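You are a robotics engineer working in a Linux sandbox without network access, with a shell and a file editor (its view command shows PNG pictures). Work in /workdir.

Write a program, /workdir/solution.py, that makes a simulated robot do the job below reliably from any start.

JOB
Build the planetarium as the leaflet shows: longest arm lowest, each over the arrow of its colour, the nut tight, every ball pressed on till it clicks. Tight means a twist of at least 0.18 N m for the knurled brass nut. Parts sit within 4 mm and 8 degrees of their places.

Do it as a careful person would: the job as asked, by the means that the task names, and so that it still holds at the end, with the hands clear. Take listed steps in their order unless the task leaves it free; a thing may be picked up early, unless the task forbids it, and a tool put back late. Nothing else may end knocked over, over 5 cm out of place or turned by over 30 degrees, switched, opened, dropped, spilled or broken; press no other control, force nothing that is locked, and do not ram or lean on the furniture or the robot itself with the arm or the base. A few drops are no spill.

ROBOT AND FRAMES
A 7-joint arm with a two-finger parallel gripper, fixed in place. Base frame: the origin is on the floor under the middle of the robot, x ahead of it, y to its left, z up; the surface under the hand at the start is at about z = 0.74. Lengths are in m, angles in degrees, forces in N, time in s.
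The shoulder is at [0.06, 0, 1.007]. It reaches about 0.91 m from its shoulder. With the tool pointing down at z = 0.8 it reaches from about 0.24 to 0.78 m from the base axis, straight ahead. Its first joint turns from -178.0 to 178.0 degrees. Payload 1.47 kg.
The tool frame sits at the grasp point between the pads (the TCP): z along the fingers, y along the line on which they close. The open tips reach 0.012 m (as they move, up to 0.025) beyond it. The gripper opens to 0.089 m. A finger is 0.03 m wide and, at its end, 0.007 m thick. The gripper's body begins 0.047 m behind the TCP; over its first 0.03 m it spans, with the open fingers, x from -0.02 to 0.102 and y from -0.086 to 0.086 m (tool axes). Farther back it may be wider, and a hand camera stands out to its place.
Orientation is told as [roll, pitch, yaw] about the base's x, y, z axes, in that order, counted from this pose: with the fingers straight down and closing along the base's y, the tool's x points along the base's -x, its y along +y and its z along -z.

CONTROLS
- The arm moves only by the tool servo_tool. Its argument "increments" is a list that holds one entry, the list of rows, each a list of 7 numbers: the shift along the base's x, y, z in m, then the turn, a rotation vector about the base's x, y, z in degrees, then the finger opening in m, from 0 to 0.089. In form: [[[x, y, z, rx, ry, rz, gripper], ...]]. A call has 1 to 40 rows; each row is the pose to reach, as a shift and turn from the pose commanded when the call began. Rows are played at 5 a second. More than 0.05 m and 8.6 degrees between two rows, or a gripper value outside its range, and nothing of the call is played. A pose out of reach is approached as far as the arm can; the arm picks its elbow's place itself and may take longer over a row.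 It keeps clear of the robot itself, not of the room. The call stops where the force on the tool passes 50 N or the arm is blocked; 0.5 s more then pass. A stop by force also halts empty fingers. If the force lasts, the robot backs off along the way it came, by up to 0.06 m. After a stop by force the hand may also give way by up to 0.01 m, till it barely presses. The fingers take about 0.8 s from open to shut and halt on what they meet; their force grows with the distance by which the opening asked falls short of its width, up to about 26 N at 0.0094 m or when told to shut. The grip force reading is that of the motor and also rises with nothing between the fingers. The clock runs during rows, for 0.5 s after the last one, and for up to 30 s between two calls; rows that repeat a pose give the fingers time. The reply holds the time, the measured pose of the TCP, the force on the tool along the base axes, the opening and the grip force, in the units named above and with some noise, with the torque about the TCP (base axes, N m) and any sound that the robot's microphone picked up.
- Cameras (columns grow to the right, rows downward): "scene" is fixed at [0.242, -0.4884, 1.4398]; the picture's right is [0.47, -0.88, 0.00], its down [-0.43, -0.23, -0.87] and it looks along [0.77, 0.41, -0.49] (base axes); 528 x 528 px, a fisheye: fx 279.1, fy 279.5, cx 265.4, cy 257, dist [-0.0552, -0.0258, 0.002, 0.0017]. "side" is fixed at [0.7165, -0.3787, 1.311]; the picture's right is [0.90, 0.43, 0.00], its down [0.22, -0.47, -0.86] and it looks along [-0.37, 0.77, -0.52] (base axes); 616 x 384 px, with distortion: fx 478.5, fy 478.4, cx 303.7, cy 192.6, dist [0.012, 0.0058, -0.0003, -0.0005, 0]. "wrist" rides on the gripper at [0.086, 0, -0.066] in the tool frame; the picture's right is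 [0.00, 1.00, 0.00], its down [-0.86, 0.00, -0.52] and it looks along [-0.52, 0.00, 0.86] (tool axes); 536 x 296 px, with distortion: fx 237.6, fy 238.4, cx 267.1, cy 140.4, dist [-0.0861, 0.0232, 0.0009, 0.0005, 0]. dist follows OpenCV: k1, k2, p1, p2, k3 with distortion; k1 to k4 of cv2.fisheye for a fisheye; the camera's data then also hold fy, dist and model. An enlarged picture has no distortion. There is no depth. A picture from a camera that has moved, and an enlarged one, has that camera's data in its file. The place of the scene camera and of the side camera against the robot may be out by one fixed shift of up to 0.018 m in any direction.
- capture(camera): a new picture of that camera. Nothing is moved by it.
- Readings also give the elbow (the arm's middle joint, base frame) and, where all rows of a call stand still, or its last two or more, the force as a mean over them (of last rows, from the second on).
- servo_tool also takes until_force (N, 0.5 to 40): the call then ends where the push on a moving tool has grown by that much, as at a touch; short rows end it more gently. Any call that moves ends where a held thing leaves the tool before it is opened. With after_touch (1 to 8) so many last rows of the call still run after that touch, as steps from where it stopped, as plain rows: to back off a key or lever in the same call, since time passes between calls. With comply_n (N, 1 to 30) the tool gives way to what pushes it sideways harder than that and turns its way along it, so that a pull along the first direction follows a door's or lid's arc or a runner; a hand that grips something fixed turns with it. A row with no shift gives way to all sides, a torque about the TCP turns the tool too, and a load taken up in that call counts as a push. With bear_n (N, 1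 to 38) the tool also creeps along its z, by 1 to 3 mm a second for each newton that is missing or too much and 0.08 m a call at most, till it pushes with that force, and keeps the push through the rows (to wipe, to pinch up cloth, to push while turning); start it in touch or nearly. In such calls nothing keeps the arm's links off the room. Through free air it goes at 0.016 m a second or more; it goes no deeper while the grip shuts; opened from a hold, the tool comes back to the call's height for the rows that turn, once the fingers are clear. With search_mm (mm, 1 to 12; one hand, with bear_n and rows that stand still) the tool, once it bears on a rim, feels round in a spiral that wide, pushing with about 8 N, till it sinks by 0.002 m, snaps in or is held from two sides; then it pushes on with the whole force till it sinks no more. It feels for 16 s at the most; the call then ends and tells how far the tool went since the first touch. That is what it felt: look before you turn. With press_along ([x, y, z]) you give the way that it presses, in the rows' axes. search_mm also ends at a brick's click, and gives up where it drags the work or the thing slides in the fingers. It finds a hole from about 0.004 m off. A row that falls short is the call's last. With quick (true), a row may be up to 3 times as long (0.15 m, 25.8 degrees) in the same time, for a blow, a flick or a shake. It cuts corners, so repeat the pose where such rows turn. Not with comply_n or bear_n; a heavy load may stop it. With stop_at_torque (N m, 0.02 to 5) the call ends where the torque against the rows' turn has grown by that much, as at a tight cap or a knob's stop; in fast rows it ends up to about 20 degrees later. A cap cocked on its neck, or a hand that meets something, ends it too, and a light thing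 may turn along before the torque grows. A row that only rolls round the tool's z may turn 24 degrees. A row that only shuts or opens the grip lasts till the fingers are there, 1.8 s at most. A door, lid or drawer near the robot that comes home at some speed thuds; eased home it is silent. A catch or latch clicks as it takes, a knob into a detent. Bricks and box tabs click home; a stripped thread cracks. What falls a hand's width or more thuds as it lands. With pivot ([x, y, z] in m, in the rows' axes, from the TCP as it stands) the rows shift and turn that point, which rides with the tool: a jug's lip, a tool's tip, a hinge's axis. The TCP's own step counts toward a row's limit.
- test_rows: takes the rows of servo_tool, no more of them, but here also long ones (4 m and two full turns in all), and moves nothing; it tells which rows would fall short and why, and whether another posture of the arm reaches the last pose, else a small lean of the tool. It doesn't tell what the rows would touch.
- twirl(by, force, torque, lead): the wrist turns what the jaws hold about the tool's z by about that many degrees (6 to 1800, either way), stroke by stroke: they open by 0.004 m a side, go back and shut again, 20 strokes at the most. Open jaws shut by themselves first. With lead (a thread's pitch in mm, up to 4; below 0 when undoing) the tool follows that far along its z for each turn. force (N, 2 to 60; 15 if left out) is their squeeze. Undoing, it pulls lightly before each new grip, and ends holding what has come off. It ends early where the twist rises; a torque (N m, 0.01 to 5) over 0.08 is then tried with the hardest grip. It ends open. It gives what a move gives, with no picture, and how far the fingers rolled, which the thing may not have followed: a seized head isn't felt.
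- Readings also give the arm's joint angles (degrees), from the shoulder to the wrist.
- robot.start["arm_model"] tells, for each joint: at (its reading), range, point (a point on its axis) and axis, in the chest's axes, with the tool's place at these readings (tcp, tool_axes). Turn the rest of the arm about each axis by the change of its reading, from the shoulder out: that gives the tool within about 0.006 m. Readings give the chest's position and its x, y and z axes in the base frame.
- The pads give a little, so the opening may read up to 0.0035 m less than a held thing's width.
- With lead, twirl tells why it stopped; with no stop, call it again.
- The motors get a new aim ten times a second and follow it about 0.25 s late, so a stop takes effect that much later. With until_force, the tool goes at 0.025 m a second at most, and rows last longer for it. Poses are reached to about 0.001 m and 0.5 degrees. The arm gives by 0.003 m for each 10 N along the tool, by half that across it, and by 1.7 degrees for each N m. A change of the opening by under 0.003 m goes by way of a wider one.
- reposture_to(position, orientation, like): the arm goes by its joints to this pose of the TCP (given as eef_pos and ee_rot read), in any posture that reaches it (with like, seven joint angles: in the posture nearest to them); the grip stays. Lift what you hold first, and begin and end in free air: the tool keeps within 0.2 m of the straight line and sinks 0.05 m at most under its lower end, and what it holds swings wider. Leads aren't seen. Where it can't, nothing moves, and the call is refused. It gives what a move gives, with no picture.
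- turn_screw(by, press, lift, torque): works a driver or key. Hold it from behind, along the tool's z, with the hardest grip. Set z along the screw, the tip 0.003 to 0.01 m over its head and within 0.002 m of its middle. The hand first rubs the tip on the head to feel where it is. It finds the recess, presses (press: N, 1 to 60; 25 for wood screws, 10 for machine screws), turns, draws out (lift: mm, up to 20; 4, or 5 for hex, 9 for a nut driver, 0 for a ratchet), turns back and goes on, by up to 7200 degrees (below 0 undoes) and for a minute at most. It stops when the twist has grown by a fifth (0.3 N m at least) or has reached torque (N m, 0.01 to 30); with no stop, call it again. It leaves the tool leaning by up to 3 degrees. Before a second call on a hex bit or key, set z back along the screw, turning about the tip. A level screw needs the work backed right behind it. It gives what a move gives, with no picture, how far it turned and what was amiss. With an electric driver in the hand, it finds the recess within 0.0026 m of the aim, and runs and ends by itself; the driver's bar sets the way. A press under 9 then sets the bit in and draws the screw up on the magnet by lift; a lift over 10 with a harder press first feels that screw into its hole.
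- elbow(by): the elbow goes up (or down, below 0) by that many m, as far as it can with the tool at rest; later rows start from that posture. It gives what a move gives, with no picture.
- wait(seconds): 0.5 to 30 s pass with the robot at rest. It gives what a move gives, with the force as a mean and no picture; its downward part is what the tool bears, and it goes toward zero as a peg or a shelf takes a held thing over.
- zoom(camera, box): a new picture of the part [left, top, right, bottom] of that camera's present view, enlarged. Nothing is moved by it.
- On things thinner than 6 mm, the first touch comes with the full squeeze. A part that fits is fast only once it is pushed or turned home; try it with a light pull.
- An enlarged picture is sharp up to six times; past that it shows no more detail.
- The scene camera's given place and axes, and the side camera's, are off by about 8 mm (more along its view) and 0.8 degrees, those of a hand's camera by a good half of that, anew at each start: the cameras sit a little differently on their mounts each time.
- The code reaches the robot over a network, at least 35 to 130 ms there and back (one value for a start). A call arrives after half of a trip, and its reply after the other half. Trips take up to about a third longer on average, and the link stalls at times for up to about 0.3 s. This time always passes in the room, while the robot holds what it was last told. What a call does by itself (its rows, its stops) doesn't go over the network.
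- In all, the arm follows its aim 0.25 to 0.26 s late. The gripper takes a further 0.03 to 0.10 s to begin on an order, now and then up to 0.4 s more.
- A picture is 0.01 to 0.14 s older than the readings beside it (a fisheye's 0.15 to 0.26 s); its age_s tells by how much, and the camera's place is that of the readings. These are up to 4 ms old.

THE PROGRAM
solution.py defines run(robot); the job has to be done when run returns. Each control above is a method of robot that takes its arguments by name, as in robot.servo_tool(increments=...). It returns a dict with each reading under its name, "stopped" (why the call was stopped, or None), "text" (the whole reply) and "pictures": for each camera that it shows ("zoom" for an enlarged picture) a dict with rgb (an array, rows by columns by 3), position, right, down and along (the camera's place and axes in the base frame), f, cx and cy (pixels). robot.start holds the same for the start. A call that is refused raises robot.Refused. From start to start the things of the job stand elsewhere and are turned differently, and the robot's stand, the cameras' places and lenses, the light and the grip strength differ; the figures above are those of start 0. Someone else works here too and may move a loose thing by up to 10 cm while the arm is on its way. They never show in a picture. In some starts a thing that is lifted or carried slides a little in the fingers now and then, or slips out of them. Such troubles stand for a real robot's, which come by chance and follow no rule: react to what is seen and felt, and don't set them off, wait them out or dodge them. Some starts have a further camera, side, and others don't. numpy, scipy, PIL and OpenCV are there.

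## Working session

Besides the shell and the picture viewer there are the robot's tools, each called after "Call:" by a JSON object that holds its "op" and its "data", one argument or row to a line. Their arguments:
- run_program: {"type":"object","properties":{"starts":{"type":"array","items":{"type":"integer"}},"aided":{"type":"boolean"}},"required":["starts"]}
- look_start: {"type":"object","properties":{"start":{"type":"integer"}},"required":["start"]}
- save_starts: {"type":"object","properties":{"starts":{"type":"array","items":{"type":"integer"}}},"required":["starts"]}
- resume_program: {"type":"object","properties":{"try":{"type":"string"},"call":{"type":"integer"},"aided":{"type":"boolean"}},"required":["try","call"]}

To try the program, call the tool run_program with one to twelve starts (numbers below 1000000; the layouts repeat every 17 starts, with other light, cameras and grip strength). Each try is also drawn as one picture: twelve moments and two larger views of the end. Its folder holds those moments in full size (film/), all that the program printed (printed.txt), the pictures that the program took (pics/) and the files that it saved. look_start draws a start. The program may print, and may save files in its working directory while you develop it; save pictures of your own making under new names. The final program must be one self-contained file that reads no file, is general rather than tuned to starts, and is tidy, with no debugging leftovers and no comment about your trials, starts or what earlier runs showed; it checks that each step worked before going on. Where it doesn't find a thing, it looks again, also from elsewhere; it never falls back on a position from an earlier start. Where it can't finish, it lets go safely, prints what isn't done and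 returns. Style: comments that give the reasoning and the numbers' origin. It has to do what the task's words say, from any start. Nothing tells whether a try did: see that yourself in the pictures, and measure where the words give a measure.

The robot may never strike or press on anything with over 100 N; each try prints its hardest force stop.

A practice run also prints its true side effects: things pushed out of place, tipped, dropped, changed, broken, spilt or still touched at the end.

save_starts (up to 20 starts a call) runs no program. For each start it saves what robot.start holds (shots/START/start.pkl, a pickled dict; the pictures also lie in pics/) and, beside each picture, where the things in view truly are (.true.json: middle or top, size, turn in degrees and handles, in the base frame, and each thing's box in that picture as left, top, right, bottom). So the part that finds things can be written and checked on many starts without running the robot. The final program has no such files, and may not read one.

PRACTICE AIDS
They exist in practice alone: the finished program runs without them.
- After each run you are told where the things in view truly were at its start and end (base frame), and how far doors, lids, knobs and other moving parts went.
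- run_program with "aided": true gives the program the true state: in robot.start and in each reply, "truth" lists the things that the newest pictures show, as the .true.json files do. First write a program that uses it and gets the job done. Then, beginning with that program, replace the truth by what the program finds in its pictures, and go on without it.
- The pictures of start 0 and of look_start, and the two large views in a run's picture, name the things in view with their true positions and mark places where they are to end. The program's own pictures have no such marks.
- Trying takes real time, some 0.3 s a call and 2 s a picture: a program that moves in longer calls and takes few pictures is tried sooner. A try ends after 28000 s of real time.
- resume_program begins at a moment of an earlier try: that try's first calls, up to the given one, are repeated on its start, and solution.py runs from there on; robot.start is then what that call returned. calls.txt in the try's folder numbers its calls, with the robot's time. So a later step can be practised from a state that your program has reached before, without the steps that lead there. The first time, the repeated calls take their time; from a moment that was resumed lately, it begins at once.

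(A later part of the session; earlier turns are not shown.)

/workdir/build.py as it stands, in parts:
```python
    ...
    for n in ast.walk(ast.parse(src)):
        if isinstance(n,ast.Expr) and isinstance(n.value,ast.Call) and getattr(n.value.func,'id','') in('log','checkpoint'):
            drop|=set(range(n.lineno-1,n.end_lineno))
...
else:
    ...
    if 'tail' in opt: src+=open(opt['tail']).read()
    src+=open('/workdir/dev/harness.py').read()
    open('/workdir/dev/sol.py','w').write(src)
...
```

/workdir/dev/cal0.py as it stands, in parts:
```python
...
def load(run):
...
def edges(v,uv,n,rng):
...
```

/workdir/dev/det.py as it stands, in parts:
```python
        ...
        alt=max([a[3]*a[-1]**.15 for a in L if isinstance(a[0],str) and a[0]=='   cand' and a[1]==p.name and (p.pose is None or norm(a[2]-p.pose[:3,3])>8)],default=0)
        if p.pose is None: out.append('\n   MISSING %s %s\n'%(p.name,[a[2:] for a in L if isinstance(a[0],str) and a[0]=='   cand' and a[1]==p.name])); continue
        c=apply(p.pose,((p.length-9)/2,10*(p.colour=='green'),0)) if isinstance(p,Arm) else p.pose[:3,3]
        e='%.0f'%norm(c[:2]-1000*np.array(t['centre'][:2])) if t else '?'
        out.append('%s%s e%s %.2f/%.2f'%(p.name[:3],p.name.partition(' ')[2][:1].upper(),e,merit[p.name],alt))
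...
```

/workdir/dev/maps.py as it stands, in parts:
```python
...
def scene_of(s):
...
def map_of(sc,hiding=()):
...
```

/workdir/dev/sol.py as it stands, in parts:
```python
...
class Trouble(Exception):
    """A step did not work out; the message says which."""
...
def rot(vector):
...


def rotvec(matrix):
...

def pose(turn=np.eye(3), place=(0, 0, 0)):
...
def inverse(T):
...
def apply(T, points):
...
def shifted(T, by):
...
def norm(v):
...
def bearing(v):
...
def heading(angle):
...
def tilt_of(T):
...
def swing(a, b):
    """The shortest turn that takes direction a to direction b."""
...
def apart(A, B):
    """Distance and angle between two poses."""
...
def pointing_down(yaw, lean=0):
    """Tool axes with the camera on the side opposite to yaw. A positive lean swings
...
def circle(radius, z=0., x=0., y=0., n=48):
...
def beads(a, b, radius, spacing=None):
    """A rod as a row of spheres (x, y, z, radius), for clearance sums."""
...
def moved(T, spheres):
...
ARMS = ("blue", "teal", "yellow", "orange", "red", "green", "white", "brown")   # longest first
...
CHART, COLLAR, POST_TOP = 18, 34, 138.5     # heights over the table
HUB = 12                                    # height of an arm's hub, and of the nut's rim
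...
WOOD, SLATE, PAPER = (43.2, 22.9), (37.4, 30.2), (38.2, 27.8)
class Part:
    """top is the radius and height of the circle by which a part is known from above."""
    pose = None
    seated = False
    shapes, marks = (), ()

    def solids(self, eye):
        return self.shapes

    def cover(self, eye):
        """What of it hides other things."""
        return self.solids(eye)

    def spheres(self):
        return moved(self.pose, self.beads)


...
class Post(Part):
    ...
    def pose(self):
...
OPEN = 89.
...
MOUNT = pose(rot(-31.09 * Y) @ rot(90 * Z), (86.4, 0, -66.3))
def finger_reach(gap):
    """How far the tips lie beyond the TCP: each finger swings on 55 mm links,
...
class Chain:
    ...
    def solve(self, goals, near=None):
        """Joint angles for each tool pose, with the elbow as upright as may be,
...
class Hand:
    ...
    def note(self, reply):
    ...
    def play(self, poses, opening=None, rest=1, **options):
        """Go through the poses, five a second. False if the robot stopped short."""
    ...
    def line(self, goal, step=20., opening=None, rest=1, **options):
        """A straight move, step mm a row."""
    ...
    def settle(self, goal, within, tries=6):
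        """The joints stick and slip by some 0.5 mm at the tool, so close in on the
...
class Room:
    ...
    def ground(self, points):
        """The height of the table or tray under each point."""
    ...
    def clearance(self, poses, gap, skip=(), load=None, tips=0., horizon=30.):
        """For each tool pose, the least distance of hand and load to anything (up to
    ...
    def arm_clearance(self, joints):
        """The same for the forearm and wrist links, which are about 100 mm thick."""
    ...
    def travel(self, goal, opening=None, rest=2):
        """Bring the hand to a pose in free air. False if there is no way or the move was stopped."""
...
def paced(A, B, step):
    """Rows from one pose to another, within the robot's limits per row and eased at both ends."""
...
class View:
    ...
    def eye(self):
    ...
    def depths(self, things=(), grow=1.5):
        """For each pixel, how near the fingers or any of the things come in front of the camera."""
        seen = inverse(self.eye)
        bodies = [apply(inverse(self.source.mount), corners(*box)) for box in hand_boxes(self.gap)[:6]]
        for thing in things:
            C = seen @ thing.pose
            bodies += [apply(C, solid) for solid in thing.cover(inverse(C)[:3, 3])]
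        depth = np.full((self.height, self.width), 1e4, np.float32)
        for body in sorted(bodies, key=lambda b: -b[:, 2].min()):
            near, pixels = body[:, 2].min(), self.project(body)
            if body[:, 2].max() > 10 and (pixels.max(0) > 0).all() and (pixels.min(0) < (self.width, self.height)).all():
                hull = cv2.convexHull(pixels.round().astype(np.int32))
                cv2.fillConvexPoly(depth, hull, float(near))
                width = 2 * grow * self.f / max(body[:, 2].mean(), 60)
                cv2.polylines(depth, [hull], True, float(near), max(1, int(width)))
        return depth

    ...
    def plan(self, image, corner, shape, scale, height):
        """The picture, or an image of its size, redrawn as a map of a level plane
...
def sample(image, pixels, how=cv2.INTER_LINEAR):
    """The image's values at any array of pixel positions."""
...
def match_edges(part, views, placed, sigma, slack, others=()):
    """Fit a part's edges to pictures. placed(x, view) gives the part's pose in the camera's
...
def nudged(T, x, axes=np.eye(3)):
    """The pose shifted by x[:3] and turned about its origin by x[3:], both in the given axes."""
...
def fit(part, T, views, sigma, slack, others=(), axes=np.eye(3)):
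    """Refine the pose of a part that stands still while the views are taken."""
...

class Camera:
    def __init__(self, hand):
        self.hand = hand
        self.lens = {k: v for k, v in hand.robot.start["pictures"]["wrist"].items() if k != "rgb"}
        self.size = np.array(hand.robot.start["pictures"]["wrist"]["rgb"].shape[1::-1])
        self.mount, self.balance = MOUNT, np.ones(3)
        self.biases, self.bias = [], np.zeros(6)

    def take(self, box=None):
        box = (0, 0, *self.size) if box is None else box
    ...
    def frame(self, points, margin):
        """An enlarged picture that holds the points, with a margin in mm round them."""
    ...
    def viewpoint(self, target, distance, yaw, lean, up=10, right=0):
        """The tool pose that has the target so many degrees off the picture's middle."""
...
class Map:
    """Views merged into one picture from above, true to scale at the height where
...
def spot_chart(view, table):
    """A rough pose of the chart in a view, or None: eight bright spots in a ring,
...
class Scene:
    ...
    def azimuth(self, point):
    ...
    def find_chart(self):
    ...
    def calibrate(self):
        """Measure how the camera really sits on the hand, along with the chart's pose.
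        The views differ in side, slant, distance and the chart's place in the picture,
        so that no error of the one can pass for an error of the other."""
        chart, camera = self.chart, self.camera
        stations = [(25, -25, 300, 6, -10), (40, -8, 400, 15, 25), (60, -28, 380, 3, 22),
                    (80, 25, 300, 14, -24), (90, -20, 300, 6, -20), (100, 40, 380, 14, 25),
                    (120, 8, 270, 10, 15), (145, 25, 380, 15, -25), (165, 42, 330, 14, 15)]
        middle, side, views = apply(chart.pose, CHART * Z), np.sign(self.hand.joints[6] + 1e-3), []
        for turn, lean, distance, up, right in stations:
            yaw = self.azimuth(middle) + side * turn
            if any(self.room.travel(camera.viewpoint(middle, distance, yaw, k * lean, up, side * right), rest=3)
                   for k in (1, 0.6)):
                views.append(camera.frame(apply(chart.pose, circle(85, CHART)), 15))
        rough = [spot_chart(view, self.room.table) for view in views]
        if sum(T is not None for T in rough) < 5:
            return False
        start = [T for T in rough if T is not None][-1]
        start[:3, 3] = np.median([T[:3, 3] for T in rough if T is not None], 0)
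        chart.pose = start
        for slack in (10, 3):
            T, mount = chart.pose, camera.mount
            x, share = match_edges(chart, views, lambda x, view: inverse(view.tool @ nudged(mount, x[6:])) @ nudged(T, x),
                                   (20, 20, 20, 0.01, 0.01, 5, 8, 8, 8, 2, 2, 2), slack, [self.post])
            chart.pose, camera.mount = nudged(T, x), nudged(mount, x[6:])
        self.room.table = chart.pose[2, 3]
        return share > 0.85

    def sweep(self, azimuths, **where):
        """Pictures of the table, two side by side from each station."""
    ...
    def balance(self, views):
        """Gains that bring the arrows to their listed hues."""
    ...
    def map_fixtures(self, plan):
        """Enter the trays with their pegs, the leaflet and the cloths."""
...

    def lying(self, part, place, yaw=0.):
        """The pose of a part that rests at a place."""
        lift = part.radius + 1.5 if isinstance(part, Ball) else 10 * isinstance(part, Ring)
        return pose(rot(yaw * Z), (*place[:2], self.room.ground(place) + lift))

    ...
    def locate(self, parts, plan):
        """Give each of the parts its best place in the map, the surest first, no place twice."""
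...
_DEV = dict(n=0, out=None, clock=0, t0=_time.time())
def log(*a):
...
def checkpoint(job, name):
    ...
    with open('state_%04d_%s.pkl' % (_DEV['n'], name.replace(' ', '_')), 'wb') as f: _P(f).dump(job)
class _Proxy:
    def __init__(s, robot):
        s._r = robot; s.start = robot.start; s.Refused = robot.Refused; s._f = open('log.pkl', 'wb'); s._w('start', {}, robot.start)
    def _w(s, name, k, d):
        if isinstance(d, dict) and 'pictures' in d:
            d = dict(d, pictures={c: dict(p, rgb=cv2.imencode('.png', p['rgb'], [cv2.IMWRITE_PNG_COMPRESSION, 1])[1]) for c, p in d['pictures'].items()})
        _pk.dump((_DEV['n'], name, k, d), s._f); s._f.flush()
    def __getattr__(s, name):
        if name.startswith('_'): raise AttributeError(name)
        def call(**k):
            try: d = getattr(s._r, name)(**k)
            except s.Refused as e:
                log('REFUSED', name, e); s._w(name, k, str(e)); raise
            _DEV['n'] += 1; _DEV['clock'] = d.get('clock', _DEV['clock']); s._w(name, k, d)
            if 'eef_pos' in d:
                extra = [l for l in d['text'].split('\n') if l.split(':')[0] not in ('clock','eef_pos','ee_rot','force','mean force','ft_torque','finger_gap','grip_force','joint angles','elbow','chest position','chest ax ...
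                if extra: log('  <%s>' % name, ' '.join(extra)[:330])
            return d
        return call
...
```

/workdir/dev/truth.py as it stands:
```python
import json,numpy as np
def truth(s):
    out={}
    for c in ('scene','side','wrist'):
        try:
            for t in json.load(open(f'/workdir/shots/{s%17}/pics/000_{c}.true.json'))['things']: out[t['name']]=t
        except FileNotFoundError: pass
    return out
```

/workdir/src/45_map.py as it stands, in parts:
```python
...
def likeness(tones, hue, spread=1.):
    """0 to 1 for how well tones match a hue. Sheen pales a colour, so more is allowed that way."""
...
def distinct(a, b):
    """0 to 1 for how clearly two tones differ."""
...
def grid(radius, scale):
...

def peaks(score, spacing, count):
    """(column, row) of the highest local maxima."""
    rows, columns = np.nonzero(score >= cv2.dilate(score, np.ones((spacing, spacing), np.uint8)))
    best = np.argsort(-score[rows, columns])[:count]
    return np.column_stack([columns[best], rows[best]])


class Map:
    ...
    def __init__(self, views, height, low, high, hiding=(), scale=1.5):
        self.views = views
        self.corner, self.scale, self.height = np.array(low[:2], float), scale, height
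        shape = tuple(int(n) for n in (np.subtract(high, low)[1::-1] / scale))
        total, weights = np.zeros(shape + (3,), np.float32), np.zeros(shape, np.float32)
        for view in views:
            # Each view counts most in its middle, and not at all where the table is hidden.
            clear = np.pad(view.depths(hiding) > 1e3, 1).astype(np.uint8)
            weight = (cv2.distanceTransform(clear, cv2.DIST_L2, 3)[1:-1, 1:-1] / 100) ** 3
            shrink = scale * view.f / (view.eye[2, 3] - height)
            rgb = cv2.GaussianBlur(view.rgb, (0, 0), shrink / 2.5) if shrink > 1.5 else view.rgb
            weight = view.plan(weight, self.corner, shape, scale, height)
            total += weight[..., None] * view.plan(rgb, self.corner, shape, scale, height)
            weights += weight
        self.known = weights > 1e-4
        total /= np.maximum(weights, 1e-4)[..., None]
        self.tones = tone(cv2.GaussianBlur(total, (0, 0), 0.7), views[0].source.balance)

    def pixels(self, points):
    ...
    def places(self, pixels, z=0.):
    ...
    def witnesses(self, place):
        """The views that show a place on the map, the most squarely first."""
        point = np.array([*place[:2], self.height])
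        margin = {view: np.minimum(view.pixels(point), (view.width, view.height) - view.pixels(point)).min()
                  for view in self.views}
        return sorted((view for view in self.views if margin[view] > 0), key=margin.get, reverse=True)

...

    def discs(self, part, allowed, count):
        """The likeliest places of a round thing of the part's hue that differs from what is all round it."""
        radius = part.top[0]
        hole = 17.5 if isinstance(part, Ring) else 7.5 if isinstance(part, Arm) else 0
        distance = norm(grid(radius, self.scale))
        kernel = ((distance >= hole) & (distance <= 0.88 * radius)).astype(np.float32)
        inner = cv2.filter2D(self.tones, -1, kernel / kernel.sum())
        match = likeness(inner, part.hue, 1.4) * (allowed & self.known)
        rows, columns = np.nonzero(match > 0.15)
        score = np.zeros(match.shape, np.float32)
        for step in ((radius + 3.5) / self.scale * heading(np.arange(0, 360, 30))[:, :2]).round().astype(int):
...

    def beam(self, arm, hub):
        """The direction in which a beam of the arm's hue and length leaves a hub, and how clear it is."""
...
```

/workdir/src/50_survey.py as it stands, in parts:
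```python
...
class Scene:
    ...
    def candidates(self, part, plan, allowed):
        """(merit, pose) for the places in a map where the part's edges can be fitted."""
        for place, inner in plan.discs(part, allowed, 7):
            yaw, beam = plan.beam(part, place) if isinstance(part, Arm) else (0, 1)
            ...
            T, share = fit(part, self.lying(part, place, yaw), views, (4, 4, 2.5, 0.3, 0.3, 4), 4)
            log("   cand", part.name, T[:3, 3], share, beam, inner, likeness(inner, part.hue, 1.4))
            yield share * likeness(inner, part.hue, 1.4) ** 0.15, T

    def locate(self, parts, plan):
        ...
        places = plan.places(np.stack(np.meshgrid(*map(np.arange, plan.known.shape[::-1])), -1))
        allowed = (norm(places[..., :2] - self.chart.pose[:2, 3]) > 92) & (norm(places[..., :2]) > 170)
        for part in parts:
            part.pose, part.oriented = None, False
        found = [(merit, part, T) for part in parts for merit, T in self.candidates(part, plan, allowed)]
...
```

View /workdir/v/det17.png

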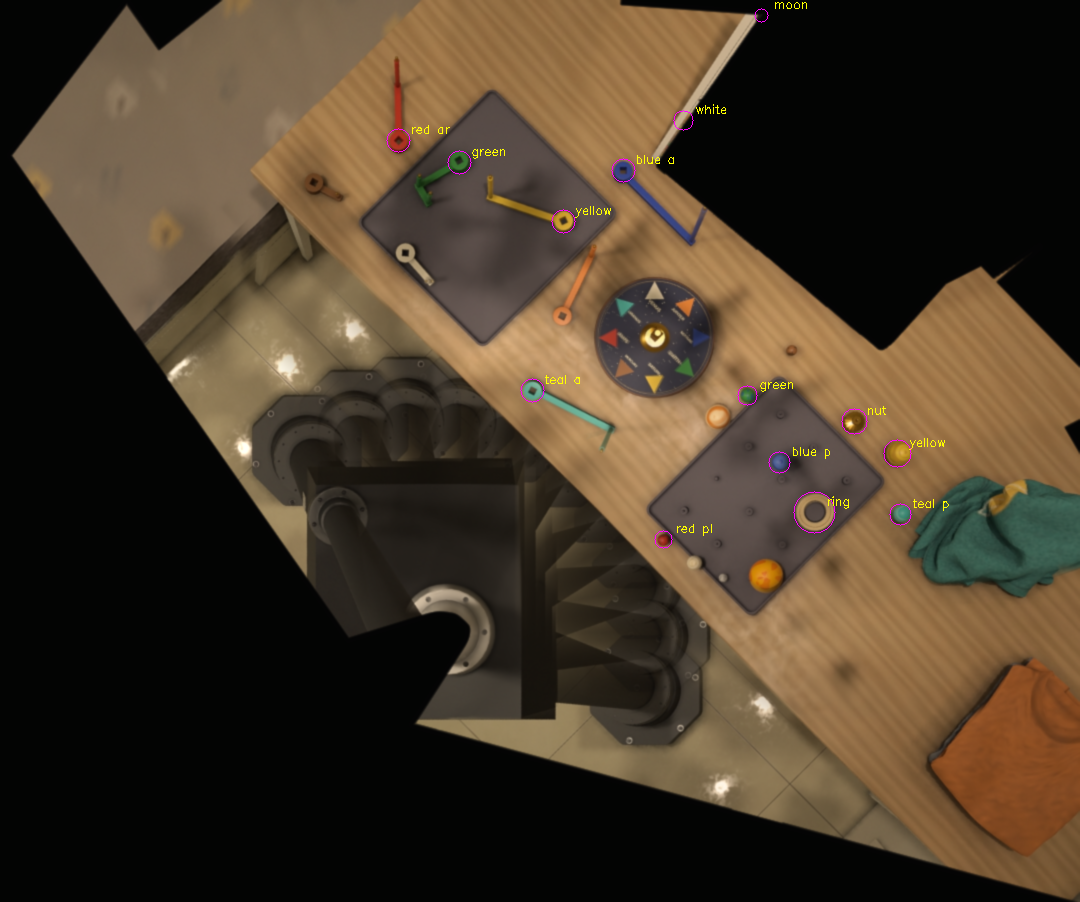

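```bash
cd /workdir && python3 - <<'E'
import re
p='src/45_map.py'; s=open(p).read()
a=s.index('    def discs(self'); b=s.index('    def beam(self')
s=s[:a]+'''    def edges(self):
        """For six directions, how clearly the tone changes over 4 mm that way."""
        if self.contrasts is None:
            steps = 2.2 / self.scale * heading(np.arange(0, 180, 30))[:, :2]
            self.contrasts = [distinct(slid(self.tones, step), slid(self.tones, -step)) for step in steps]
        return self.contrasts

    def discs(self, part, allowed, count):
        """The likeliest places of a round thing of the part's hue and size, and its tone at each."""
        radius, height = part.top
        if isinstance(part, Ball):      # seen aslant and from nearer, a ball covers more of the map
            radius *= 1.03 + radius / 400
        hole = 17.5 if isinstance(part, Ring) else 7.5 if isinstance(part, Arm) else 0
        distance = norm(grid(radius, self.scale))
        kernel = ((distance >= hole) & (distance <= 0.85 * radius)).astype(np.float32)
        kernel /= kernel.sum()
        match = np.maximum(cv2.filter2D(likeness(self.tones, part.hue, 1.6), -1, kernel), 0)
        steps = (radius / self.scale * heading(np.arange(0, 360, 30))[:, :2]).round()
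        rim = sum(slid(self.edges()[k % 6], step) for k, step in enumerate(steps)) / 12
        # A patch of the same tone within and without is no thing, however busy its surroundings.
        inner = cv2.filter2D(self.tones, -1, kernel)
        score = rim * np.sqrt(match) * (allowed & self.known)
        found = []
        for column, row in peaks(score, int(radius / self.scale) | 1, 4 * count):
            place = self.places((column, row))
            outer = sample(self.tones, self.pixels(place + circle(radius + 4, n=16)))
            found.append((score[row, column] * distinct(inner[row, column], outer).mean(), place, inner[row, column]))
        found.sort(key=lambda entry: -entry[0])
        return [entry for entry in found[:count] if entry[0] > max(0.05, 0.35 * found[0][0])]

'''+s[b:]
s=s.replace('''def peaks(score''','''def slid(image, step):
    """The image that holds, at each pixel, the value found one step (columns, rows) away."""
    return cv2.warpAffine(image, np.column_stack([np.eye(2), step]), image.shape[1::-1],
                          flags=cv2.INTER_LINEAR | cv2.WARP_INVERSE_MAP)


def peaks(score''')
s=s.replace("rows, columns = np.nonzero(score >= cv2.dilate(score, np.ones((spacing, spacing), np.uint8)))","rows, columns = np.nonzero((score > 0) & (score >= cv2.dilate(score, np.ones((spacing, spacing), np.uint8))))")
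s=s.replace("        self.views = views\n","        self.views, self.contrasts = views, None\n")
s=s.replace("if margin[view] > 0)","if margin[view] > 12)")
open(p,'w').write(s)
p='src/50_survey.py'; s=open(p).read()
s=s.replace("for place, inner in plan.discs(part, allowed, 7):","for score, place, inner in plan.discs(part, allowed, 5):")
s=s.replace('''log("   cand", part.name, T[:3, 3], share, beam, inner, likeness(inner, part.hue, 1.4))''','''log("   cand", part.name, T[:3, 3], share, score, beam, inner, likeness(inner, part.hue, 1.4))''')
s=s.replace('''(norm(places[..., :2]) > 170)
''','''(norm(places[..., :2]) > 170)
        allowed &= cv2.erode(plan.known.astype(np.uint8), np.ones((9, 9), np.uint8)) > 0
''')
open(p,'w').write(s)
p='dev/det.py'; s=open(p).read()
s=s.replace("[a[2:] for a in L if isinstance(a[0],str) and a[0]=='   cand' and a[1]==p.name]","' ; '.join('%s sh%.2f sc%.2f b%.2f %s'%(a[2][:2].round(),a[3],a[4],a[5],a[6].round(1)) for a in L if isinstance(a[0],str) and a[0]=='   cand' and a[1]==p.name)")
s=s.replace("'\\n   MISSING %s %s\\n'","'\\n   MISSING %s %.250s\\n'")
open(p,'w').write(s)
E
python3 build.py offline && cd dev && (python3 det.py 17 18 > /tmp/a.txt & python3 det.py 19 22 > /tmp/b.txt; wait; cat /tmp/a.txt /tmp/b.txt)
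```

```text
17 5.8 21.6s fixtures [0.87, 0.79, 0.89, 0.77, 0.78, 0.41]
   bluA e0 0.96/0.48 | teaA e1 0.70/0.17 | yelA e0 0.90/0.00 | oraA e1 0.95/0.64 | redA e1 0.96/0.78 | greA e1 0.95/0.31 | whiA e0 0.93/0.59 | broA e0 0.94/0.87 | nut e? 1.00/0.56 | sun e? 0.95/0.17 | oraP e2 0.68/0.58 | yelP e0 0.95/0.51 | teaP e0 1.00/0.82 | bluP e1 1.00/0.69 | greP e1 0.92/0.44 | whiP e? 0.54/0.48 | redP e1 0.88/0.66 | broP e? 1.00/0.68 | moo e? 0.93/0.58 | rin e1 1.00/0.23
18 6.7 24.0s fixtures [0.88, 0.84, 0.88, 0.73, 0.78, 0.47]
   bluA e1 0.91/0.65 | teaA e1 0.79/0.38 | yelA e1 0.99/0.53 | oraA e1 0.92/0.74 | redA e0 1.00/0.61 | greA e0 0.97/0.24 | whiA e0 0.98/0.28 | broA e1 0.96/0.78 | nut e? 1.00/0.64 | sun e? 0.91/0.21 | 
   MISSING orange planet [575. -63.] sh0.42 sc0.46 b1.00 [49.6 12.6 46.2] ; [743. 305.] sh0.24 sc0.40 b1.00 [47.8 17.3 45. ] ; [635. 793.] sh0.18 sc0.33 b1.00 [40.4 25.4 49.2] ; [563. 899.] sh0.05 sc0.32 b1.00 [44.9 20.8 46.4] ; [808.  47.] sh0.45 sc0.31 b1.00 [47.1 19.3 48.
 | yelP e1 0.58/0.45 | teaP e1 1.00/0.78 | bluP e0 1.00/0.52 | greP e0 0.92/0.40 | whiP e? 0.96/0.61 | redP e0 1.00/0.54 | broP e? 0.99/0.68 | moo e? 0.79/0.56 | rin e0 1.00/0.26
19 5.3 18.4s fixtures [0.85, 0.8, 0.93, 0.93, 0.79, 0.83]
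   bluA e1 0.93/0.32 | teaA e0 0.89/0.32 | yelA e1 0.91/0.00 | oraA e0 0.81/0.00 | redA e1 0.98/0.62 | greA e1 0.99/0.22 | whiA e0 0.68/0.34 | broA e0 0.90/0.76 | nut e? 1.00/0.53 | sun e? 0.94/0.37 | oraP e1 0.52/0.77 | yelP e0 0.81/0.49 | teaP e1 0.96/0.65 | bluP e0 1.00/0.67 | greP e0 0.98/0.41 | whiP e? 0.94/0.49 | redP e1 1.00/0.62 | broP e? 1.00/0.46 | moo e? 0.59/0.59 | rin e0 1.00/0.22
22 6.9 25.0s fixtures [0.9, 0.95, 0.88, 0.89, 0.79, 0.44]
   bluA e1 0.72/0.25 | teaA e0 0.92/0.26 | yelA e0 0.97/0.54 | oraA e1 0.89/0.75 | redA e0 0.96/0.59 | greA e1 0.97/0.24 | whiA e0 0.68/0.29 | 
   MISSING brown arm [962.  46.] sh0.31 sc0.65 b0.78 [47.4 15.9 44.7] ; [293. 248.] sh0.81 sc0.61 b0.75 [54.2 15.1 45.6] ; [351. 482.] sh0.87 sc0.58 b0.60 [49.2 12.9 46.8]
 | nut e? 1.00/0.77 | sun e? 0.92/0.36 | oraP e3 0.62/0.53 | yelP e1 0.86/0.51 | teaP e1 0.89/0.77 | bluP e0 0.89/0.49 | greP e1 0.99/0.35 | whiP e? 0.87/0.65 | redP e0 0.95/0.50 | broP e? 0.92/0.61 | moo e? 0.60/0.58 | rin e1 1.00/0.19
```

```bash
cd /workdir && python3 - <<'E'
import pickle,numpy as np
d=pickle.load(open('shots/0/start.pkl','rb'))
print(d['arm_model']['range']); print([k for k in d])
E
tail -5 runs/012_start17/calls.txt | cut -c1-200; ls runs/012_start17 | head -20; cat runs/012_start17/out.txt | cut -c1-200 | tail -20
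python3 - <<'E'
import sys; sys.path.insert(0,'/workdir/dev')
from truth import truth
import numpy as np
for s in range(17):
    T=truth(s); b=[t for n,t in T.items() if 'base' in n or 'chart' in n]
    if s==0: print({n:{k:v for k,v in t.items() if k!='name'} for n,t in list(T.items())[:3]}); print(list(T))
    c=np.array(b[0]['centre']); print(s,c[:2].round(2),round(np.hypot(c[0]-.06,c[1]),2),end=' | ')
E
```

```text
[[-175.0, 175.0], [-116.0, 118.0], [-175.0, 175.0], [-3.0, 181.0], [-175.0, 175.0], [-95.0, 178.0], [-175.0, 175.0]]
['stopped', 'text', 'clock', 'eef_pos', 'ee_rot', 'force', 'ft_torque', 'finger_gap', 'grip_force', 'joint angles', 'elbow', 'chest position', 'chest axes', 'pictures', 'arm_model']
67 57.8 s zoom
68 59.4 s reposture_to
69 60.5 s servo_tool
70 60.6 s zoom
71 60.7 s zoom
calls.txt
film
film.png
log.pkl
out.txt
pics
printed.txt
solution.py
state_0071_survey.pkl
[1 0s] [372.18 443.5  740.  ]
[12 12s]   reposture [  34.     6.8   -3.5  107.1   21.2   81.5 -130.5] 3.5
[16 18s]   reposture [ 59.    0.9  17.4 114.2 -19.7  73.4 -61.3] 17.4
[18 20s] no IK for [594.91 441.8  970.58]
[18 20s] no IK for [ 549.24  487.67 1005.99]
[25 28s]   reposture [ 32.9 -25.1  -0.2 151.3  54.9  29.5 -80.5] 0.3
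[27 30s] True [371.15 441.86 740.15] -45.03 [-3.19 -0.27  2.7 ] [ 0.23  0.2  -0.05]
[28 34s]   reposture [ -28.9   12.1   -0.5   84.8   15.6   87.2 -105.3] 0.5
[48 47s]   reposture [  39.5   12.2    1.6   84.7   15.3   87.2 -105.1] 1.6
[68 59s]   reposture [ 107.2   12.1    4.4   84.7   14.3   87.  -104.7] 4.4
[71 60s] end; real 101.37
{'star chart base': {'centre': [0.371, 0.442, 0.809], 'size': [0.18, 0.18, 0.139], 'yaw': -45.0, 'tilt': 0, 'foot_top_z': [0.74, 0.879], 'box': [297, 107, 393, 194]}, 'blue planet arm': {'centre': [0.373, 0.644, 0.793], 'size': [0.165, 0.028, 0.107], 'yaw': -45.0, 'tilt': 0, 'foot_top_z': [0.739, 0.847], 'box': [404, 122, 485, 211]}, 'teal planet arm': {'centre': [0.243, 0.335, 0.787], 'size': [0.15, 0.028, 0.095], 'yaw': -27.0, 'tilt': 0, 'foot_top_z': [0.739, 0.835], 'box': [269, 42, 322, 150]}}
['star chart base', 'blue planet arm', 'teal planet arm', 'yellow planet arm', 'flat planet ring', 'orange planet arm', 'red planet arm', 'green planet arm', 'white planet arm', 'brown planet arm', 'blue planet', 'teal planet', 'yellow planet', 'orange planet', 'red planet', 'green planet']
0 [0.37 0.44] 0.54 | 1 [0.41 0.29] 0.45 | 2 [ 0.63 -0.01] 0.57 | 3 [ 0.51 -0.02] 0.45 | 4 [0.35 0.45] 0.54 | 5 [0.44 0.3 ] 0.49 | 6 [0.42 0.3 ] 0.47 | 7 [0.48 0.33] 0.54 | 8 [0.36 0.48] 0.56 | 9 [0.58 0.06] 0.52 | 10 [0.41 0.41] 0.53 | 11 [ 0.53 -0.1 ] 0.48 | 12 [0.58 0.06] 0.53 | 13 [0.64 0.14] 0.6 | 14 [0.33 0.33] 0.43 | 15 [0.53 0.04] 0.47 | 16 [0.55 0.02] 0.49 | 
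```

```bash
cd /workdir && python3 - <<'E'
p='src/15_parts.py'; s=open(p).read()
s=s.replace('''    pose = None
    seated = False
''','''    pose = None         # on the table or on the model
    grip = None         # in the tool frame, while it is held
    seated = False
''')
open(p,'w').write(s)
p='src/40_camera.py'; s=open(p).read()
s=s.replace('''            C = seen @ thing.pose
            bodies +=''','''            C = seen @ thing.pose if thing.grip is None else inverse(self.source.mount) @ thing.grip
            bodies +=''')
s=s.replace('''class Camera:
''','''def fit_in_hand(part, view, sigma, slack):
    """Refine the pose of the held part in the tool frame."""
    seen = inverse(view.source.mount)
    x, share = match_edges(part, [view], lambda x, view: seen @ nudged(part.grip, x), sigma, slack)
    return nudged(part.grip, x), share


class Camera:
''')
open(p,'w').write(s)

p='src/50_survey.py'; s=open(p).read()
s=s.replace('''        chart, camera = self.chart, self.camera
''','''        chart, camera = self.chart, self.camera
        camera.mount = MOUNT
''')
s=s.replace('''        self.room.table = chart.pose[2, 3]
        return share > 0.85
''','''        log("calibrated", share, chart.pose[:3, 3], bearing(chart.pose[:3, 0]), (camera.mount - MOUNT)[:3, 3])
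        if share < 0.9:     # someone may have moved the base meanwhile
            return False
        self.room.table = chart.pose[2, 3]
        self.balance(views)
        return True
''')
s=s.replace('''    def lying(self, part''','''    def map_table(self):
        """Sweep the table. The parts lie within 65 degrees of the base, as seen from the shoulder."""
        azimuths = self.azimuth(self.chart.pose[:3, 3]) + np.arange(-70, 71, 14)
        views = self.sweep(azimuths)
        for view in views:
            seen = spot_chart(view, self.room.table)
            if seen is not None and apart(seen, self.chart.pose)[0] > 8:
                self.chart.pose = seen
        sector = np.vstack([self.hand.chain.shoulder + r * heading(np.linspace(azimuths[0] - 10, azimuths[-1] + 10, 30))
                            for r in (150, 950)])
        bounds = self.room.table + 11, sector.min(0), sector.max(0)
        self.map_fixtures(Map(views, *bounds))
        plan = Map(views, *bounds, hiding=[t for t in self.room.things.values() if isinstance(t, Leaflet)])
        self.locate(self.parts, plan)
        # Bare wood, 45 mm round, is where a part can be set down for a new grip.
        wood = (likeness(plan.tones, WOOD, 1.5) > 0.3) & plan.known
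        bare = cv2.blur(wood.astype(np.float32), (60, 60))[::14, ::14] > 0.8
        self.spots = plan.places(14 * np.argwhere(bare)[:, ::-1], self.room.table)
        self.room.fog = 0
        keep(self, views)

    def lying(self, part''')
open(p,'w').write(s)
E
cat > src/55_look.py <<'E'


class Lookout(Scene):
    """Close looks at single things."""

    def others(self, part):
        return [thing for thing in self.room.things.values()
                if thing is not part and (thing.pose is not None or thing.grip is not None)]

    def picture(self, part, margin=8):
        """An enlarged picture of a part, wherever it is."""
        T = part.pose if part.grip is None else self.hand.pose @ part.grip
        points = part.beads[part.beads[:, 2] < 20] if isinstance(part, Arm) else part.beads
        if part.grip is not None and isinstance(part, Arm):
            points = points[points[:, 0] < 30]
        return self.camera.frame(apply(T, points[:, :3]), margin + points[:, 3].max())

    def vantage(self, target, size, views, skip=()):
        """Go to the best of the views (cost, distance, yaw, lean, up) from which a thing of
        that size is not hidden. The yaw taken, or None."""
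        hand, room = self.hand, self.room
        poses = np.array([self.camera.viewpoint(target, *view[1:]) for view in views])
        joints, ok = hand.chain.solve(poses)
        costs = np.array([view[0] for view in views]) + hand.chain.strain(joints) / 2
        costs += np.abs(joints - hand.joints).max(1) / 100
        spheres = room.spheres(skip)
        spheres = spheres[spheres[:, 2] + spheres[:, 3] > target[2] + 8]
        for i in np.argsort(costs):
            if not ok[i] or room.clearance(poses[i], OPEN, load=room.load)[0] < 25 or room.arm_clearance(joints[i])[0] < 15:
                continue
            sight = apply(poses[i], self.camera.mount[:3, 3]) - target
            along = np.clip((spheres[:, :3] - target) @ sight / (sight @ sight), 0, 1)
            if (norm(spheres[:, :3] - target - along[:, None] * sight) - spheres[:, 3]).min() > size:
                if room.travel(poses[i], OPEN if room.load is None else None):
                    return views[i][2]
        return None

    def look_down_on(self, place, skip=()):
        """From 330 mm the picture holds all that lies within a shove (100 mm) of the fingers' room."""
        views = [(abs(lean - 12) / 20 + extra / 60, 330 + extra, yaw, lean, up) for yaw in np.arange(0, 360, 20)
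                 for lean, up in ((12, 10), (24, 6), (-4, 10), (-20, 10)) for extra in (0, 60)]
        if self.vantage(place, 0, views, skip) is None:
            raise Trouble("there is no way to a view of it")
        return self.camera.take()

    def confirm(self, part, views, slack=3, z=1.5):
        """Refine the pose of a part that lies loose; False if its edges are not there."""
        T, share = fit(part, part.pose, views, (3, 3, z, 0.2, 0.2, 2 * isinstance(part, Arm) + 0.01), slack, self.others(part))
        log("confirm", part.name, share, T[:3, 3], T[:3, 3] - part.pose[:3, 3], rotvec(T[:3, :3] @ part.pose[:3, :3].T))
        if share > 0.45:
            part.pose = T
        return share > 0.45

    def measure_chart(self, slack=4):
        view = self.camera.frame(apply(self.chart.pose, circle(80, CHART)), 5)
        T, share = fit(self.chart, self.chart.pose, [view], (4, 4, 0.1, 0.01, 0.01, 3), slack, self.others(self.chart))
        log("chart", share, T[:3, 3], T[:3, 3] - self.chart.pose[:3, 3], rotvec(T[:3, :3] @ self.chart.pose[:3, :3].T))
        if share > 0.6:
            self.move_model(T)
        return share > 0.6

    def move_model(self, T):
        """The base is found at a new pose; what is built on it has gone along."""
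        change = T @ inverse(self.chart.pose)
        for part in [self.chart] + [part for part in self.parts if part.seated]:
            part.pose = change @ part.pose

    def measure_grip(self, part, sigma, slack=3):
        view = self.picture(part)
        G, share = fit_in_hand(part, view, sigma, slack)
        log("grip", part.name, share, G[:3, 3], G[:3, 3] - part.grip[:3, 3], rotvec(G[:3, :3] @ part.grip[:3, :3].T), self.hand.gap)
        if share > 0.5:
            self.hold(part, G)
        return share > 0.5

    def hold(self, part, grip):
        part.pose, part.grip = None, grip
        self.room.load = moved(grip, part.beads)

    def unhold(self, part):
        part.pose, part.grip = self.hand.pose @ part.grip, None
        self.room.load = None
E
cat > src/60_grasp.py <<'E'


# ------------------------------------------------------------------ choosing a grip

class Grasp:
    """A way to take a part: point lies on the pads, deep mm from the tips and aside mm
    off their middle line, with the tool's axes R."""

    def __init__(self, cost, point, R, width, deep, aside=0.):
        self.cost, self.width = cost, width
        self.tool = pose(R, point - R @ (aside, 0, finger_reach(width) - deep))


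def low_pinch(cost, point, R, width, room_below, deep):
    """A grip on something that has little room below it. Where the hand leans, the point
    moves toward the pads' lower corner (16 mm off their middle), so that this keeps 1.2 mm up."""
    slope = -R[2, 0]
    for depth in np.arange(deep, 2.4, -0.5):
        spare = room_below - 1.2 - depth * -R[2, 2]
        aside = max(0, 16 - spare / max(abs(slope), 1e-6))
        if spare >= -0.3 and (aside <= 0.8 * (deep - depth) + 4 or depth < 3) and (aside < 12 or abs(slope) < 0.01):
            aside *= abs(slope) > 0.01
            return [Grasp(cost + aside / 12 + (deep - depth) / 12, point, R, width, depth, aside * np.sign(slope))]
    return []


def grasps(part, floor):
    """The ways to take a part as it lies, floor being the height of what is under it."""
    T, found = part.pose, []
    yaws = np.arange(0, 360, 15)
    if isinstance(part, Arm):
        along = bearing(T[:3, 0])
        # The beam's flat sides square the arm in the hand. With the camera over the hub,
        # 50 mm from it is where the post passes between the hand's body and the camera.
        for r in (50, 57, 43, 37, 31):
            for flip, lean in ((0, 0), (0, 10), (0, -10), (0, 20), (0, -20), (180, 0), (180, 15), (180, -15)):
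                if r < part.length - 4:
                    found += low_pinch(abs(r - 50) / 40 + abs(lean) / 15 + flip / 120, apply(T, (r, 0, 4)),
                                       pointing_down(along + flip, lean), 10, 4, 3)
        for turn in (0, 20, -20, 180, 160, -160, 40, -40, 140, -140):
            for lean in (0, 15, -15, 30, -30, 40, -40):
                found += low_pinch(1.2 + abs(lean) / 15 + abs(np.sin(np.radians(turn))) + (abs(turn) > 90) / 2,
                                   apply(T, (0, 0, 8)), pointing_down(along + turn, lean), 28, 8, 6.5)
    elif isinstance(part, Ball):
        stub = -T[:3, 2]
        if tilt_of(T) > 10 and tilt_of(T) < 170:
            yaws = bearing(stub) + np.array([0, 8, -8, 180, 172, 188])
        for yaw in yaws:
            for lean in range(-40, 41, 10):
                R = pointing_down(yaw, lean)
                found += low_pinch(abs(lean) / 80 + 3 * abs(stub @ R[:, 1]), T[:3, 3], R, 2 * part.radius,
                                   T[2, 3] - floor, min(0.5 * part.radius + 3, 10))
    else:
        radius, height = part.top
        point = apply(T, 0.6 * height * Z)
        for yaw in yaws:
            for lean in (0, 15, -15, 30, -30, 40, -40):
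                found += low_pinch(abs(lean) / 15, point, pointing_down(yaw, lean), 2 * radius, point[2] - floor, 6)
    return found


class Planner(Lookout):
    """Chooses grips and the poses in which parts are brought to their places."""

    def seat(self, part):
        """The part's pose in the finished model; for a round part, any turn about z will do."""
        if isinstance(part, Arm):
            return self.chart.pose @ pose(rot(part.arrow * Z), (COLLAR + HUB * part.level) * Z)
        if isinstance(part, Nut):
            return self.chart.pose @ pose(place=(COLLAR + HUB * len(ARMS)) * Z)
        if isinstance(part, Ring):
            return pose(place=self.seat(self.balls["yellow"])[:3, 3] - 3 * Z)
        carrier = self.carrier(part)
        T = carrier.pose if carrier.seated else self.seat(carrier)
        return pose(place=apply(T, carrier.pins[part.colour]) + part.depth * Z)

    def carrier(self, ball):
        return self.nut if ball.colour == "sun" else self.arms["green" if ball.colour == "moon" else ball.colour]

    def rise(self, part):
        """How far over its seat a part is clear of what it goes on."""
        if isinstance(part, Arm):
            return POST_TOP - COLLAR - HUB * part.level
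        return 20 if isinstance(part, Ring) else 8.5 if isinstance(part, Nut) else 6

    def rate(self, tools, width, heights=(0,), skip=()):
        """For tool poses at which the fingers close or open: a cost (infinite where it
        can't be done) and the opening to use. heights are checked on the way down."""
        room, chain = self.room, self.hand.chain
        tools = np.asarray(tools)
        joints, ok = chain.solve(np.concatenate([tools, [shifted(T, (max(heights) + 30) * Z) for T in tools]]))
        joints, ok = joints[:len(tools)], ok.reshape(2, -1).all(0)
        costs, openings = np.full(len(tools), np.inf), np.zeros(len(tools))
        strain = chain.strain(joints)
        for i in np.nonzero(ok)[0]:
            path = [shifted(tools[i], h * Z) for h in heights]
            shut = room.clearance(path, width, skip, tips=12, horizon=12).min()
            if shut < 1.5 or room.arm_clearance(joints[i])[0] < 10:
                continue
            for spare in (7, 4):
                wide = min(width + 2 * spare, OPEN)
                least = min(shut, room.clearance(path, wide, skip, tips=12, horizon=12).min())
                cost = strain[i] + (12 - least) ** 2 / 25 + (7 - spare) / 6
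                if least >= 1.5 and cost < costs[i]:
                    costs[i], openings[i] = cost, wide
                if least >= 12:
                    break
        return costs, openings

    def placings(self, part, grip, width):
        """(cost, seat, opening) of the best way to bring a part held like this to its seat."""
        seat = self.seat(part)
        seats = [seat] if isinstance(part, Arm) else [seat @ pose(rot(spin * Z)) for spin in range(0, 360, 15)]
        tools = [T @ inverse(grip) for T in seats]
        lean = np.degrees(np.arcsin(np.clip(tools[0][2, 0], -1, 1)))
        if tools[0][2, 2] > -0.6 or (isinstance(part, Nut) and tools[0][2, 2] > -0.997):
            return np.inf, seat, OPEN
        rise = self.rise(part) + 15
        costs, openings = self.rate(tools, width, np.linspace(0, rise, int(rise / 12) + 2), [part.name])
        if isinstance(part, Ball):
            # The camera sees the stub under a ball only if the hand leans to its side.
            costs += max(0, lean + 20) / 8 + max(0, -30 - lean) / 15
        best = costs.argmin()
        return costs[best], seats[best], openings[best]

    def picks(self, part):
        """The grips that can be taken where the part lies, the best first."""
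        options = grasps(part, float(self.room.ground(part.pose[:3, 3])))
        for width in {grasp.width for grasp in options}:
            group = [grasp for grasp in options if grasp.width == width]
            costs, openings = self.rate([grasp.tool for grasp in group], width, (0, 15, 35), [part.name])
            for grasp, cost, opening in zip(group, costs, openings):
                grasp.cost, grasp.opening = grasp.cost + cost, opening
        # The hand must also keep off the part's own riser and beam.
        rest = [name for name in self.room.things if name != part.name]
        return sorted((grasp for grasp in options if np.isfinite(grasp.cost) and (
            not isinstance(part, Arm) or self.room.clearance(grasp.tool, grasp.opening, rest, tips=12)[0] > 2)),
            key=lambda grasp: grasp.cost)

    def plan(self, part, picks):
        """The cheapest grip that serves both to take the part and to seat it, and its cost."""
        best, known = (np.inf, None), {}
        for grasp in picks:
            if grasp.cost >= best[0]:
                break
            grip = inverse(grasp.tool) @ part.pose
            # Grips that differ only by a turn about a round part's axis are seated alike.
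            key = id(grasp) if isinstance(part, Arm) else tuple(np.round(grip[:3, 2] * 12))
            if key not in known:
                known[key] = self.placings(part, grip, grasp.width)[0]
            if grasp.cost + known[key] < best[0]:
                best = grasp.cost + known[key], grasp
        return best
E
cat > src/70_job.py <<'E'


# ------------------------------------------------------------------ the job

class Job(Planner):

    def go(self, goal, opening=None, rest=2):
        if not self.room.travel(goal, opening, rest):
            raise Trouble("the hand did not get there")

    def lower(self, goal, force):
        """Down until the goal is reached or the push has grown by force. How many mm are missing."""
        self.hand.line(goal, 5, until_force=force, rest=2)
        log("  lower", self.hand.pose[:3, 3] - goal[:3, 3], self.hand.force)
        return self.hand.pose[2, 3] - goal[2, 3]

    def back_off(self, height, opening=None):
        """Open the fingers, if asked, and go straight up."""
        if opening is not None:
            self.hand.grip(opening)
        return self.hand.play(paced(self.hand.aim, shifted(self.hand.aim, height * Z), 16))

    def take(self, part, grasp, view):
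        hand = self.hand
        before = part.pose
        self.go(shifted(grasp.tool, 45 * Z), grasp.opening)
        if not self.confirm(part, [view, self.picture(part)], 2):
            raise Trouble("it is no longer there")
        tool = part.pose @ inverse(before) @ grasp.tool if isinstance(part, Arm) else shifted(grasp.tool, (part.pose - before)[:3, 3])
        tool[:3, :3] = swing(tool[:3, 2], grasp.tool[:3, 2]) @ tool[:3, :3]
        hand.line(shifted(tool, 22 * Z), 12, rest=2)
        hand.settle(shifted(tool, 22 * Z), 0.8)
        if self.lower(tool, 5) > 3:
            self.back_off(45)
            raise Trouble("the fingers met something on the way down")
        hand.settle(tool, 0.5, 3)
        log("  at grasp", hand.pose[:3, 3] - tool[:3, 3], hand.force)
        hand.grip(max(grasp.width - 12, 0))
        log("  shut", hand.gap, hand.force)
        if not -4 < hand.gap - grasp.width < 2:
            self.back_off(45, grasp.opening)
            raise Trouble("the fingers did not close on it")
        grip = inverse(hand.pose) @ part.pose
        # The fingers have drawn it to their middle.
        grip[1, 3] = (inverse(tool) @ part.pose)[1, 3]
        self.hold(part, grip)
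        self.width = grasp.width
        if not self.back_off(45):
            raise Trouble("it did not come up")

    def fetch(self, part):
        self.look_down_on(part.pose[:3, 3], [part.name])
        view = self.picture(part)
        self.confirm(part, [view], 4)
        cost, grasp = self.plan(part, self.picks(part))
        if grasp is None:
            raise Trouble("no grip")
        log("plan", part.name, cost, grasp.cost, grasp.width, grasp.opening, (inverse(grasp.tool) @ part.pose)[:3, 3], rotvec(pointing_down(0).T @ part.pose[:3, :3].T @ grasp.tool[:3, :3]))
        self.take(part, grasp, view)

    def present(self, part, sigma):
        """Bring the held part over its seat and measure both. The tool pose that seats it, and the opening."""
        cost, seat, opening = self.placings(part, part.grip, self.width)
        if not np.isfinite(cost):
            raise Trouble("no way to seat it")
        rise = self.rise(part)
        self.go(shifted(seat, (rise + 22) * Z) @ inverse(part.grip), rest=3)
        self.measure_grip(part, sigma)
        self.measure_chart()
        tool = pose(self.seat(part)[:3, :3] if isinstance(part, Arm) else seat[:3, :3], self.seat(part)[:3, 3]) @ inverse(part.grip)
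        self.hand.line(shifted(tool, (rise + 4) * Z), 8, rest=2)
        self.hand.settle(shifted(tool, (rise + 4) * Z), 0.3)
        log("  over seat", self.hand.pose[:3, 3] - tool[:3, 3], apart(self.hand.pose, tool)[1])
        return tool, opening

    def thread(self, arm):
        tool, opening = self.present(arm, (2, 0.5, 2, 1, 3, 1.5))
        missing = self.lower(shifted(tool, -2 * Z), 5) - 2
        if missing > 2:
            raise Trouble("it stuck on the post")
        self.unhold(arm)
        arm.pose, arm.seated = self.seat(arm), True
        self.back_off(self.rise(arm) + 15, opening)

    def screw(self, nut):
        tool, opening = self.present(nut, (2, 0.5, 2, 1, 2, 0.01))
        self.lower(tool, 3)
        for _ in range(1):
            self.hand.note(self.hand.robot.twirl(by=1800, lead=1.25, torque=0.25))
            log("twirled", self.hand.pose[:3, 3] - tool[:3, 3], self.hand.gap, self.hand.force)

    def survey(self):
        for _ in range(3):
            self.find_chart()
            if self.calibrate():
                return self.map_table()
        raise Trouble("the camera could not be measured on the star chart")

    def finish(self):
        for arm in self.arms.values():
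            if not arm.seated:
                self.fetch(arm)
                checkpoint(self, "held " + arm.name)
                self.thread(arm)
                checkpoint(self, arm.name)
        self.fetch(self.nut)
        checkpoint(self, "held nut")
        self.screw(self.nut)
E
cat > src/90_run.py <<'E'


def run(robot):
    job = Job(robot)
    job.survey()
    checkpoint(job, "survey")
    job.finish()
E
python3 - <<'E'
p='/workdir/dev/harness.py'; s=open(p).read()
s=s.replace("class _Proxy:","def keep(job, views):\n    if _DEV.get('replay'): return\n    job.views = views; checkpoint(job, 'views'); del job.views\nclass _Proxy:")
open(p,'w').write(s)
p='/workdir/build.py'; s=open(p).read()
s=s.replace("in('log','checkpoint')","in('log','checkpoint','keep')")
open(p,'w').write(s)
E
python3 build.py offline; cat > dev/plan0.py <<'E'
from maps import *
import sol,sys,time
L=sol.log
for s in map(int,sys.argv[1:]):
    sol.log=lambda *a:None
    sc=scene_of(s); sc.__class__=Job; sc.map_fixtures(map_of(sc)); m=map_of(sc,[sc.room.things['leaflet']]); sc.locate(sc.parts,m); sol.log=L
    for p in sc.parts:
        if p.pose is None: print(p.name,'missing'); p.pose=sc.seat(p); p.seated=True; continue
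        t=time.time(); ps=sc.picks(p); t1=time.time()-t; c,g=sc.plan(p,ps)
        print('%-14s r%.0f picks %d %.1fs %.1fs cost %.1f'%(p.name,norm((p.pose[:3,3]-sc.hand.chain.shoulder)[:2]),len(ps),t1,time.time()-t,c),*(() if g is None else (round(g.cost,1),g.width,g.opening,(inverse(g.tool)@p.pose)[:3,3],'lean %.0f'%np.degrees(np.arcsin(g.tool[2,0])))))
        p.pose=sc.seat(p); p.seated=True
E
cd dev; python3 plan0.py 17 > /tmp/a.txt 2>&1 & python3 plan0.py 19 > /tmp/b.txt 2>&1; wait; cat /tmp/a.txt /tmp/b.txt
```

```text
blue arm       r741 picks 19 0.5s 1.6s cost 8.8 4.4 28 42.0 [-10.73   0.    29.2 ] lean 30
teal arm       r384 picks 54 0.9s 0.9s cost 0.1 0.0 10 24.0 [50.   -0.   26.34] lean 0
yellow arm     r640 picks 35 0.8s 0.8s cost 0.1 0.0 10 24.0 [50.   -0.   26.31] lean 0
orange arm     r505 picks 25 0.8s 1.3s cost 5.2 2.0 28 42.0 [ 0.    0.   26.27] lean 0
red arm        r741 picks 15 0.5s 1.1s cost 5.6 3.3 28 42.0 [-6.73  0.   28.5 ] lean 15
green arm      r705 picks 36 0.7s 0.8s cost 0.9 0.9 10 18.0 [43.   -0.   26.33] lean 0
white arm      r572 picks 0 0.5s 0.5s cost inf
brown arm      r703 picks 33 0.6s 1.1s cost 2.8 0.5 10 24.0 [31.   -0.   26.36] lean 0
nut            r688 picks 28 1.2s 1.6s cost 2.9 0.2 30 44.0 [-0.   -0.   25.87] lean 0
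sun            r488 picks 185 2.7s 3.9s cost 0.4 0.4 48 62.0 [ 0.    0.   12.92] lean -30
orange planet  r521 picks 5 1.6s 1.8s cost 2.9 2.9 38 46.0 [ 0.    0.   14.08] lean -20
yellow planet  r727 picks 76 1.3s 2.1s cost 0.3 0.3 32 46.0 [ 0.    0.   14.55] lean -20
teal planet    r703 picks 105 1.8s 3.7s cost 0.8 0.6 26 40.0 [ 3.2   0.   15.85] lean -20
blue planet    r560 picks 70 1.8s 3.3s cost 1.0 0.7 25.0 39.0 [ 3.46 -0.   16.14] lean -20
green planet   r574 picks 0 1.4s 1.4s cost inf
white planet   r386 picks 0 1.2s 1.2s cost inf
red planet     r353 picks 4 1.2s 2.2s cost 8.1 6.4 18 32.0 [ 5.89  0.   20.  ] lean -30
brown planet   r668 picks 34 1.4s 2.9s cost inf
moon           r422 picks 5 1.3s 2.2s cost 9.4 5.0 13.0 27.0 [ 5.19  0.   21.69] lean -20
ring           r579 picks 116 1.7s 2.1s cost 0.2 0.0 56 70.0 [ 0.   -0.   18.01] lean 0
blue arm       r532 picks 55 1.0s 3.6s cost 9.3 4.9 28 42.0 [-10.73  -0.    29.2 ] lean 30
teal arm       r491 picks 48 0.9s 1.0s cost 0.1 0.0 10 24.0 [50.    0.01 26.33] lean 0
yellow arm     r733 picks 14 0.4s 1.2s cost 7.3 4.7 28 42.0 [-10.73  -0.    29.2 ] lean 30
orange arm     r447 picks 34 0.8s 1.1s cost 1.5 0.0 10 24.0 [50.   -0.   26.38] lean 0
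red arm        r754 picks 21 0.5s 1.1s cost 5.1 2.8 28 42.0 [ 6.73  0.   28.5 ] lean -15
green arm      r724 picks 16 0.6s 0.6s cost 0.2 0.2 10 24.0 [43.    0.   26.33] lean 0
white arm      r681 picks 44 0.7s 0.7s cost 0.0 0.0 10 24.0 [50.    0.   26.35] lean 0
brown arm      r597 picks 50 0.8s 1.2s cost 2.8 0.5 10 24.0 [31.    0.   26.35] lean 0
nut            r800 picks 17 0.6s 0.6s cost inf
sun            r708 picks 75 1.5s 2.6s cost 0.3 0.3 48 62.0 [ 0.    0.   12.92] lean -20
orange planet  r592 picks 179 2.2s 3.1s cost 0.3 0.3 38 52.0 [-0.    0.   14.08] lean -20
yellow planet  r495 picks 86 2.1s 2.4s cost 0.7 0.7 32 46.0 [ 0.    0.   14.55] lean -20
teal planet    r362 picks 176 1.9s 3.5s cost 0.9 0.6 26 40.0 [ 4.01  0.   15.85] lean -20
blue planet    r470 picks 28 1.4s 1.6s cost 2.1 1.7 25.0 39.0 [ 4.2   0.   16.14] lean -30
green planet   r519 picks 13 1.4s 1.7s cost 1.7 1.0 22 36.0 [ 5.1   0.   18.96] lean -30
white planet   r773 picks 35 0.7s 1.6s cost 1.7 0.7 21.0 35.0 [ 4.41 -0.   18.23] lean -20
red planet     r590 picks 131 2.3s 5.0s cost 2.4 0.7 18 32.0 [ 3.97  0.   19.5 ] lean -20
brown planet   r466 picks 23 1.6s 2.3s cost inf
moon           r852 picks 0 0.5s 0.5s cost inf
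ring           r654 picks 95 1.5s 1.9s cost 0.2 0.0 56 70.0 [-0.    0.   18.01] lean 0
```

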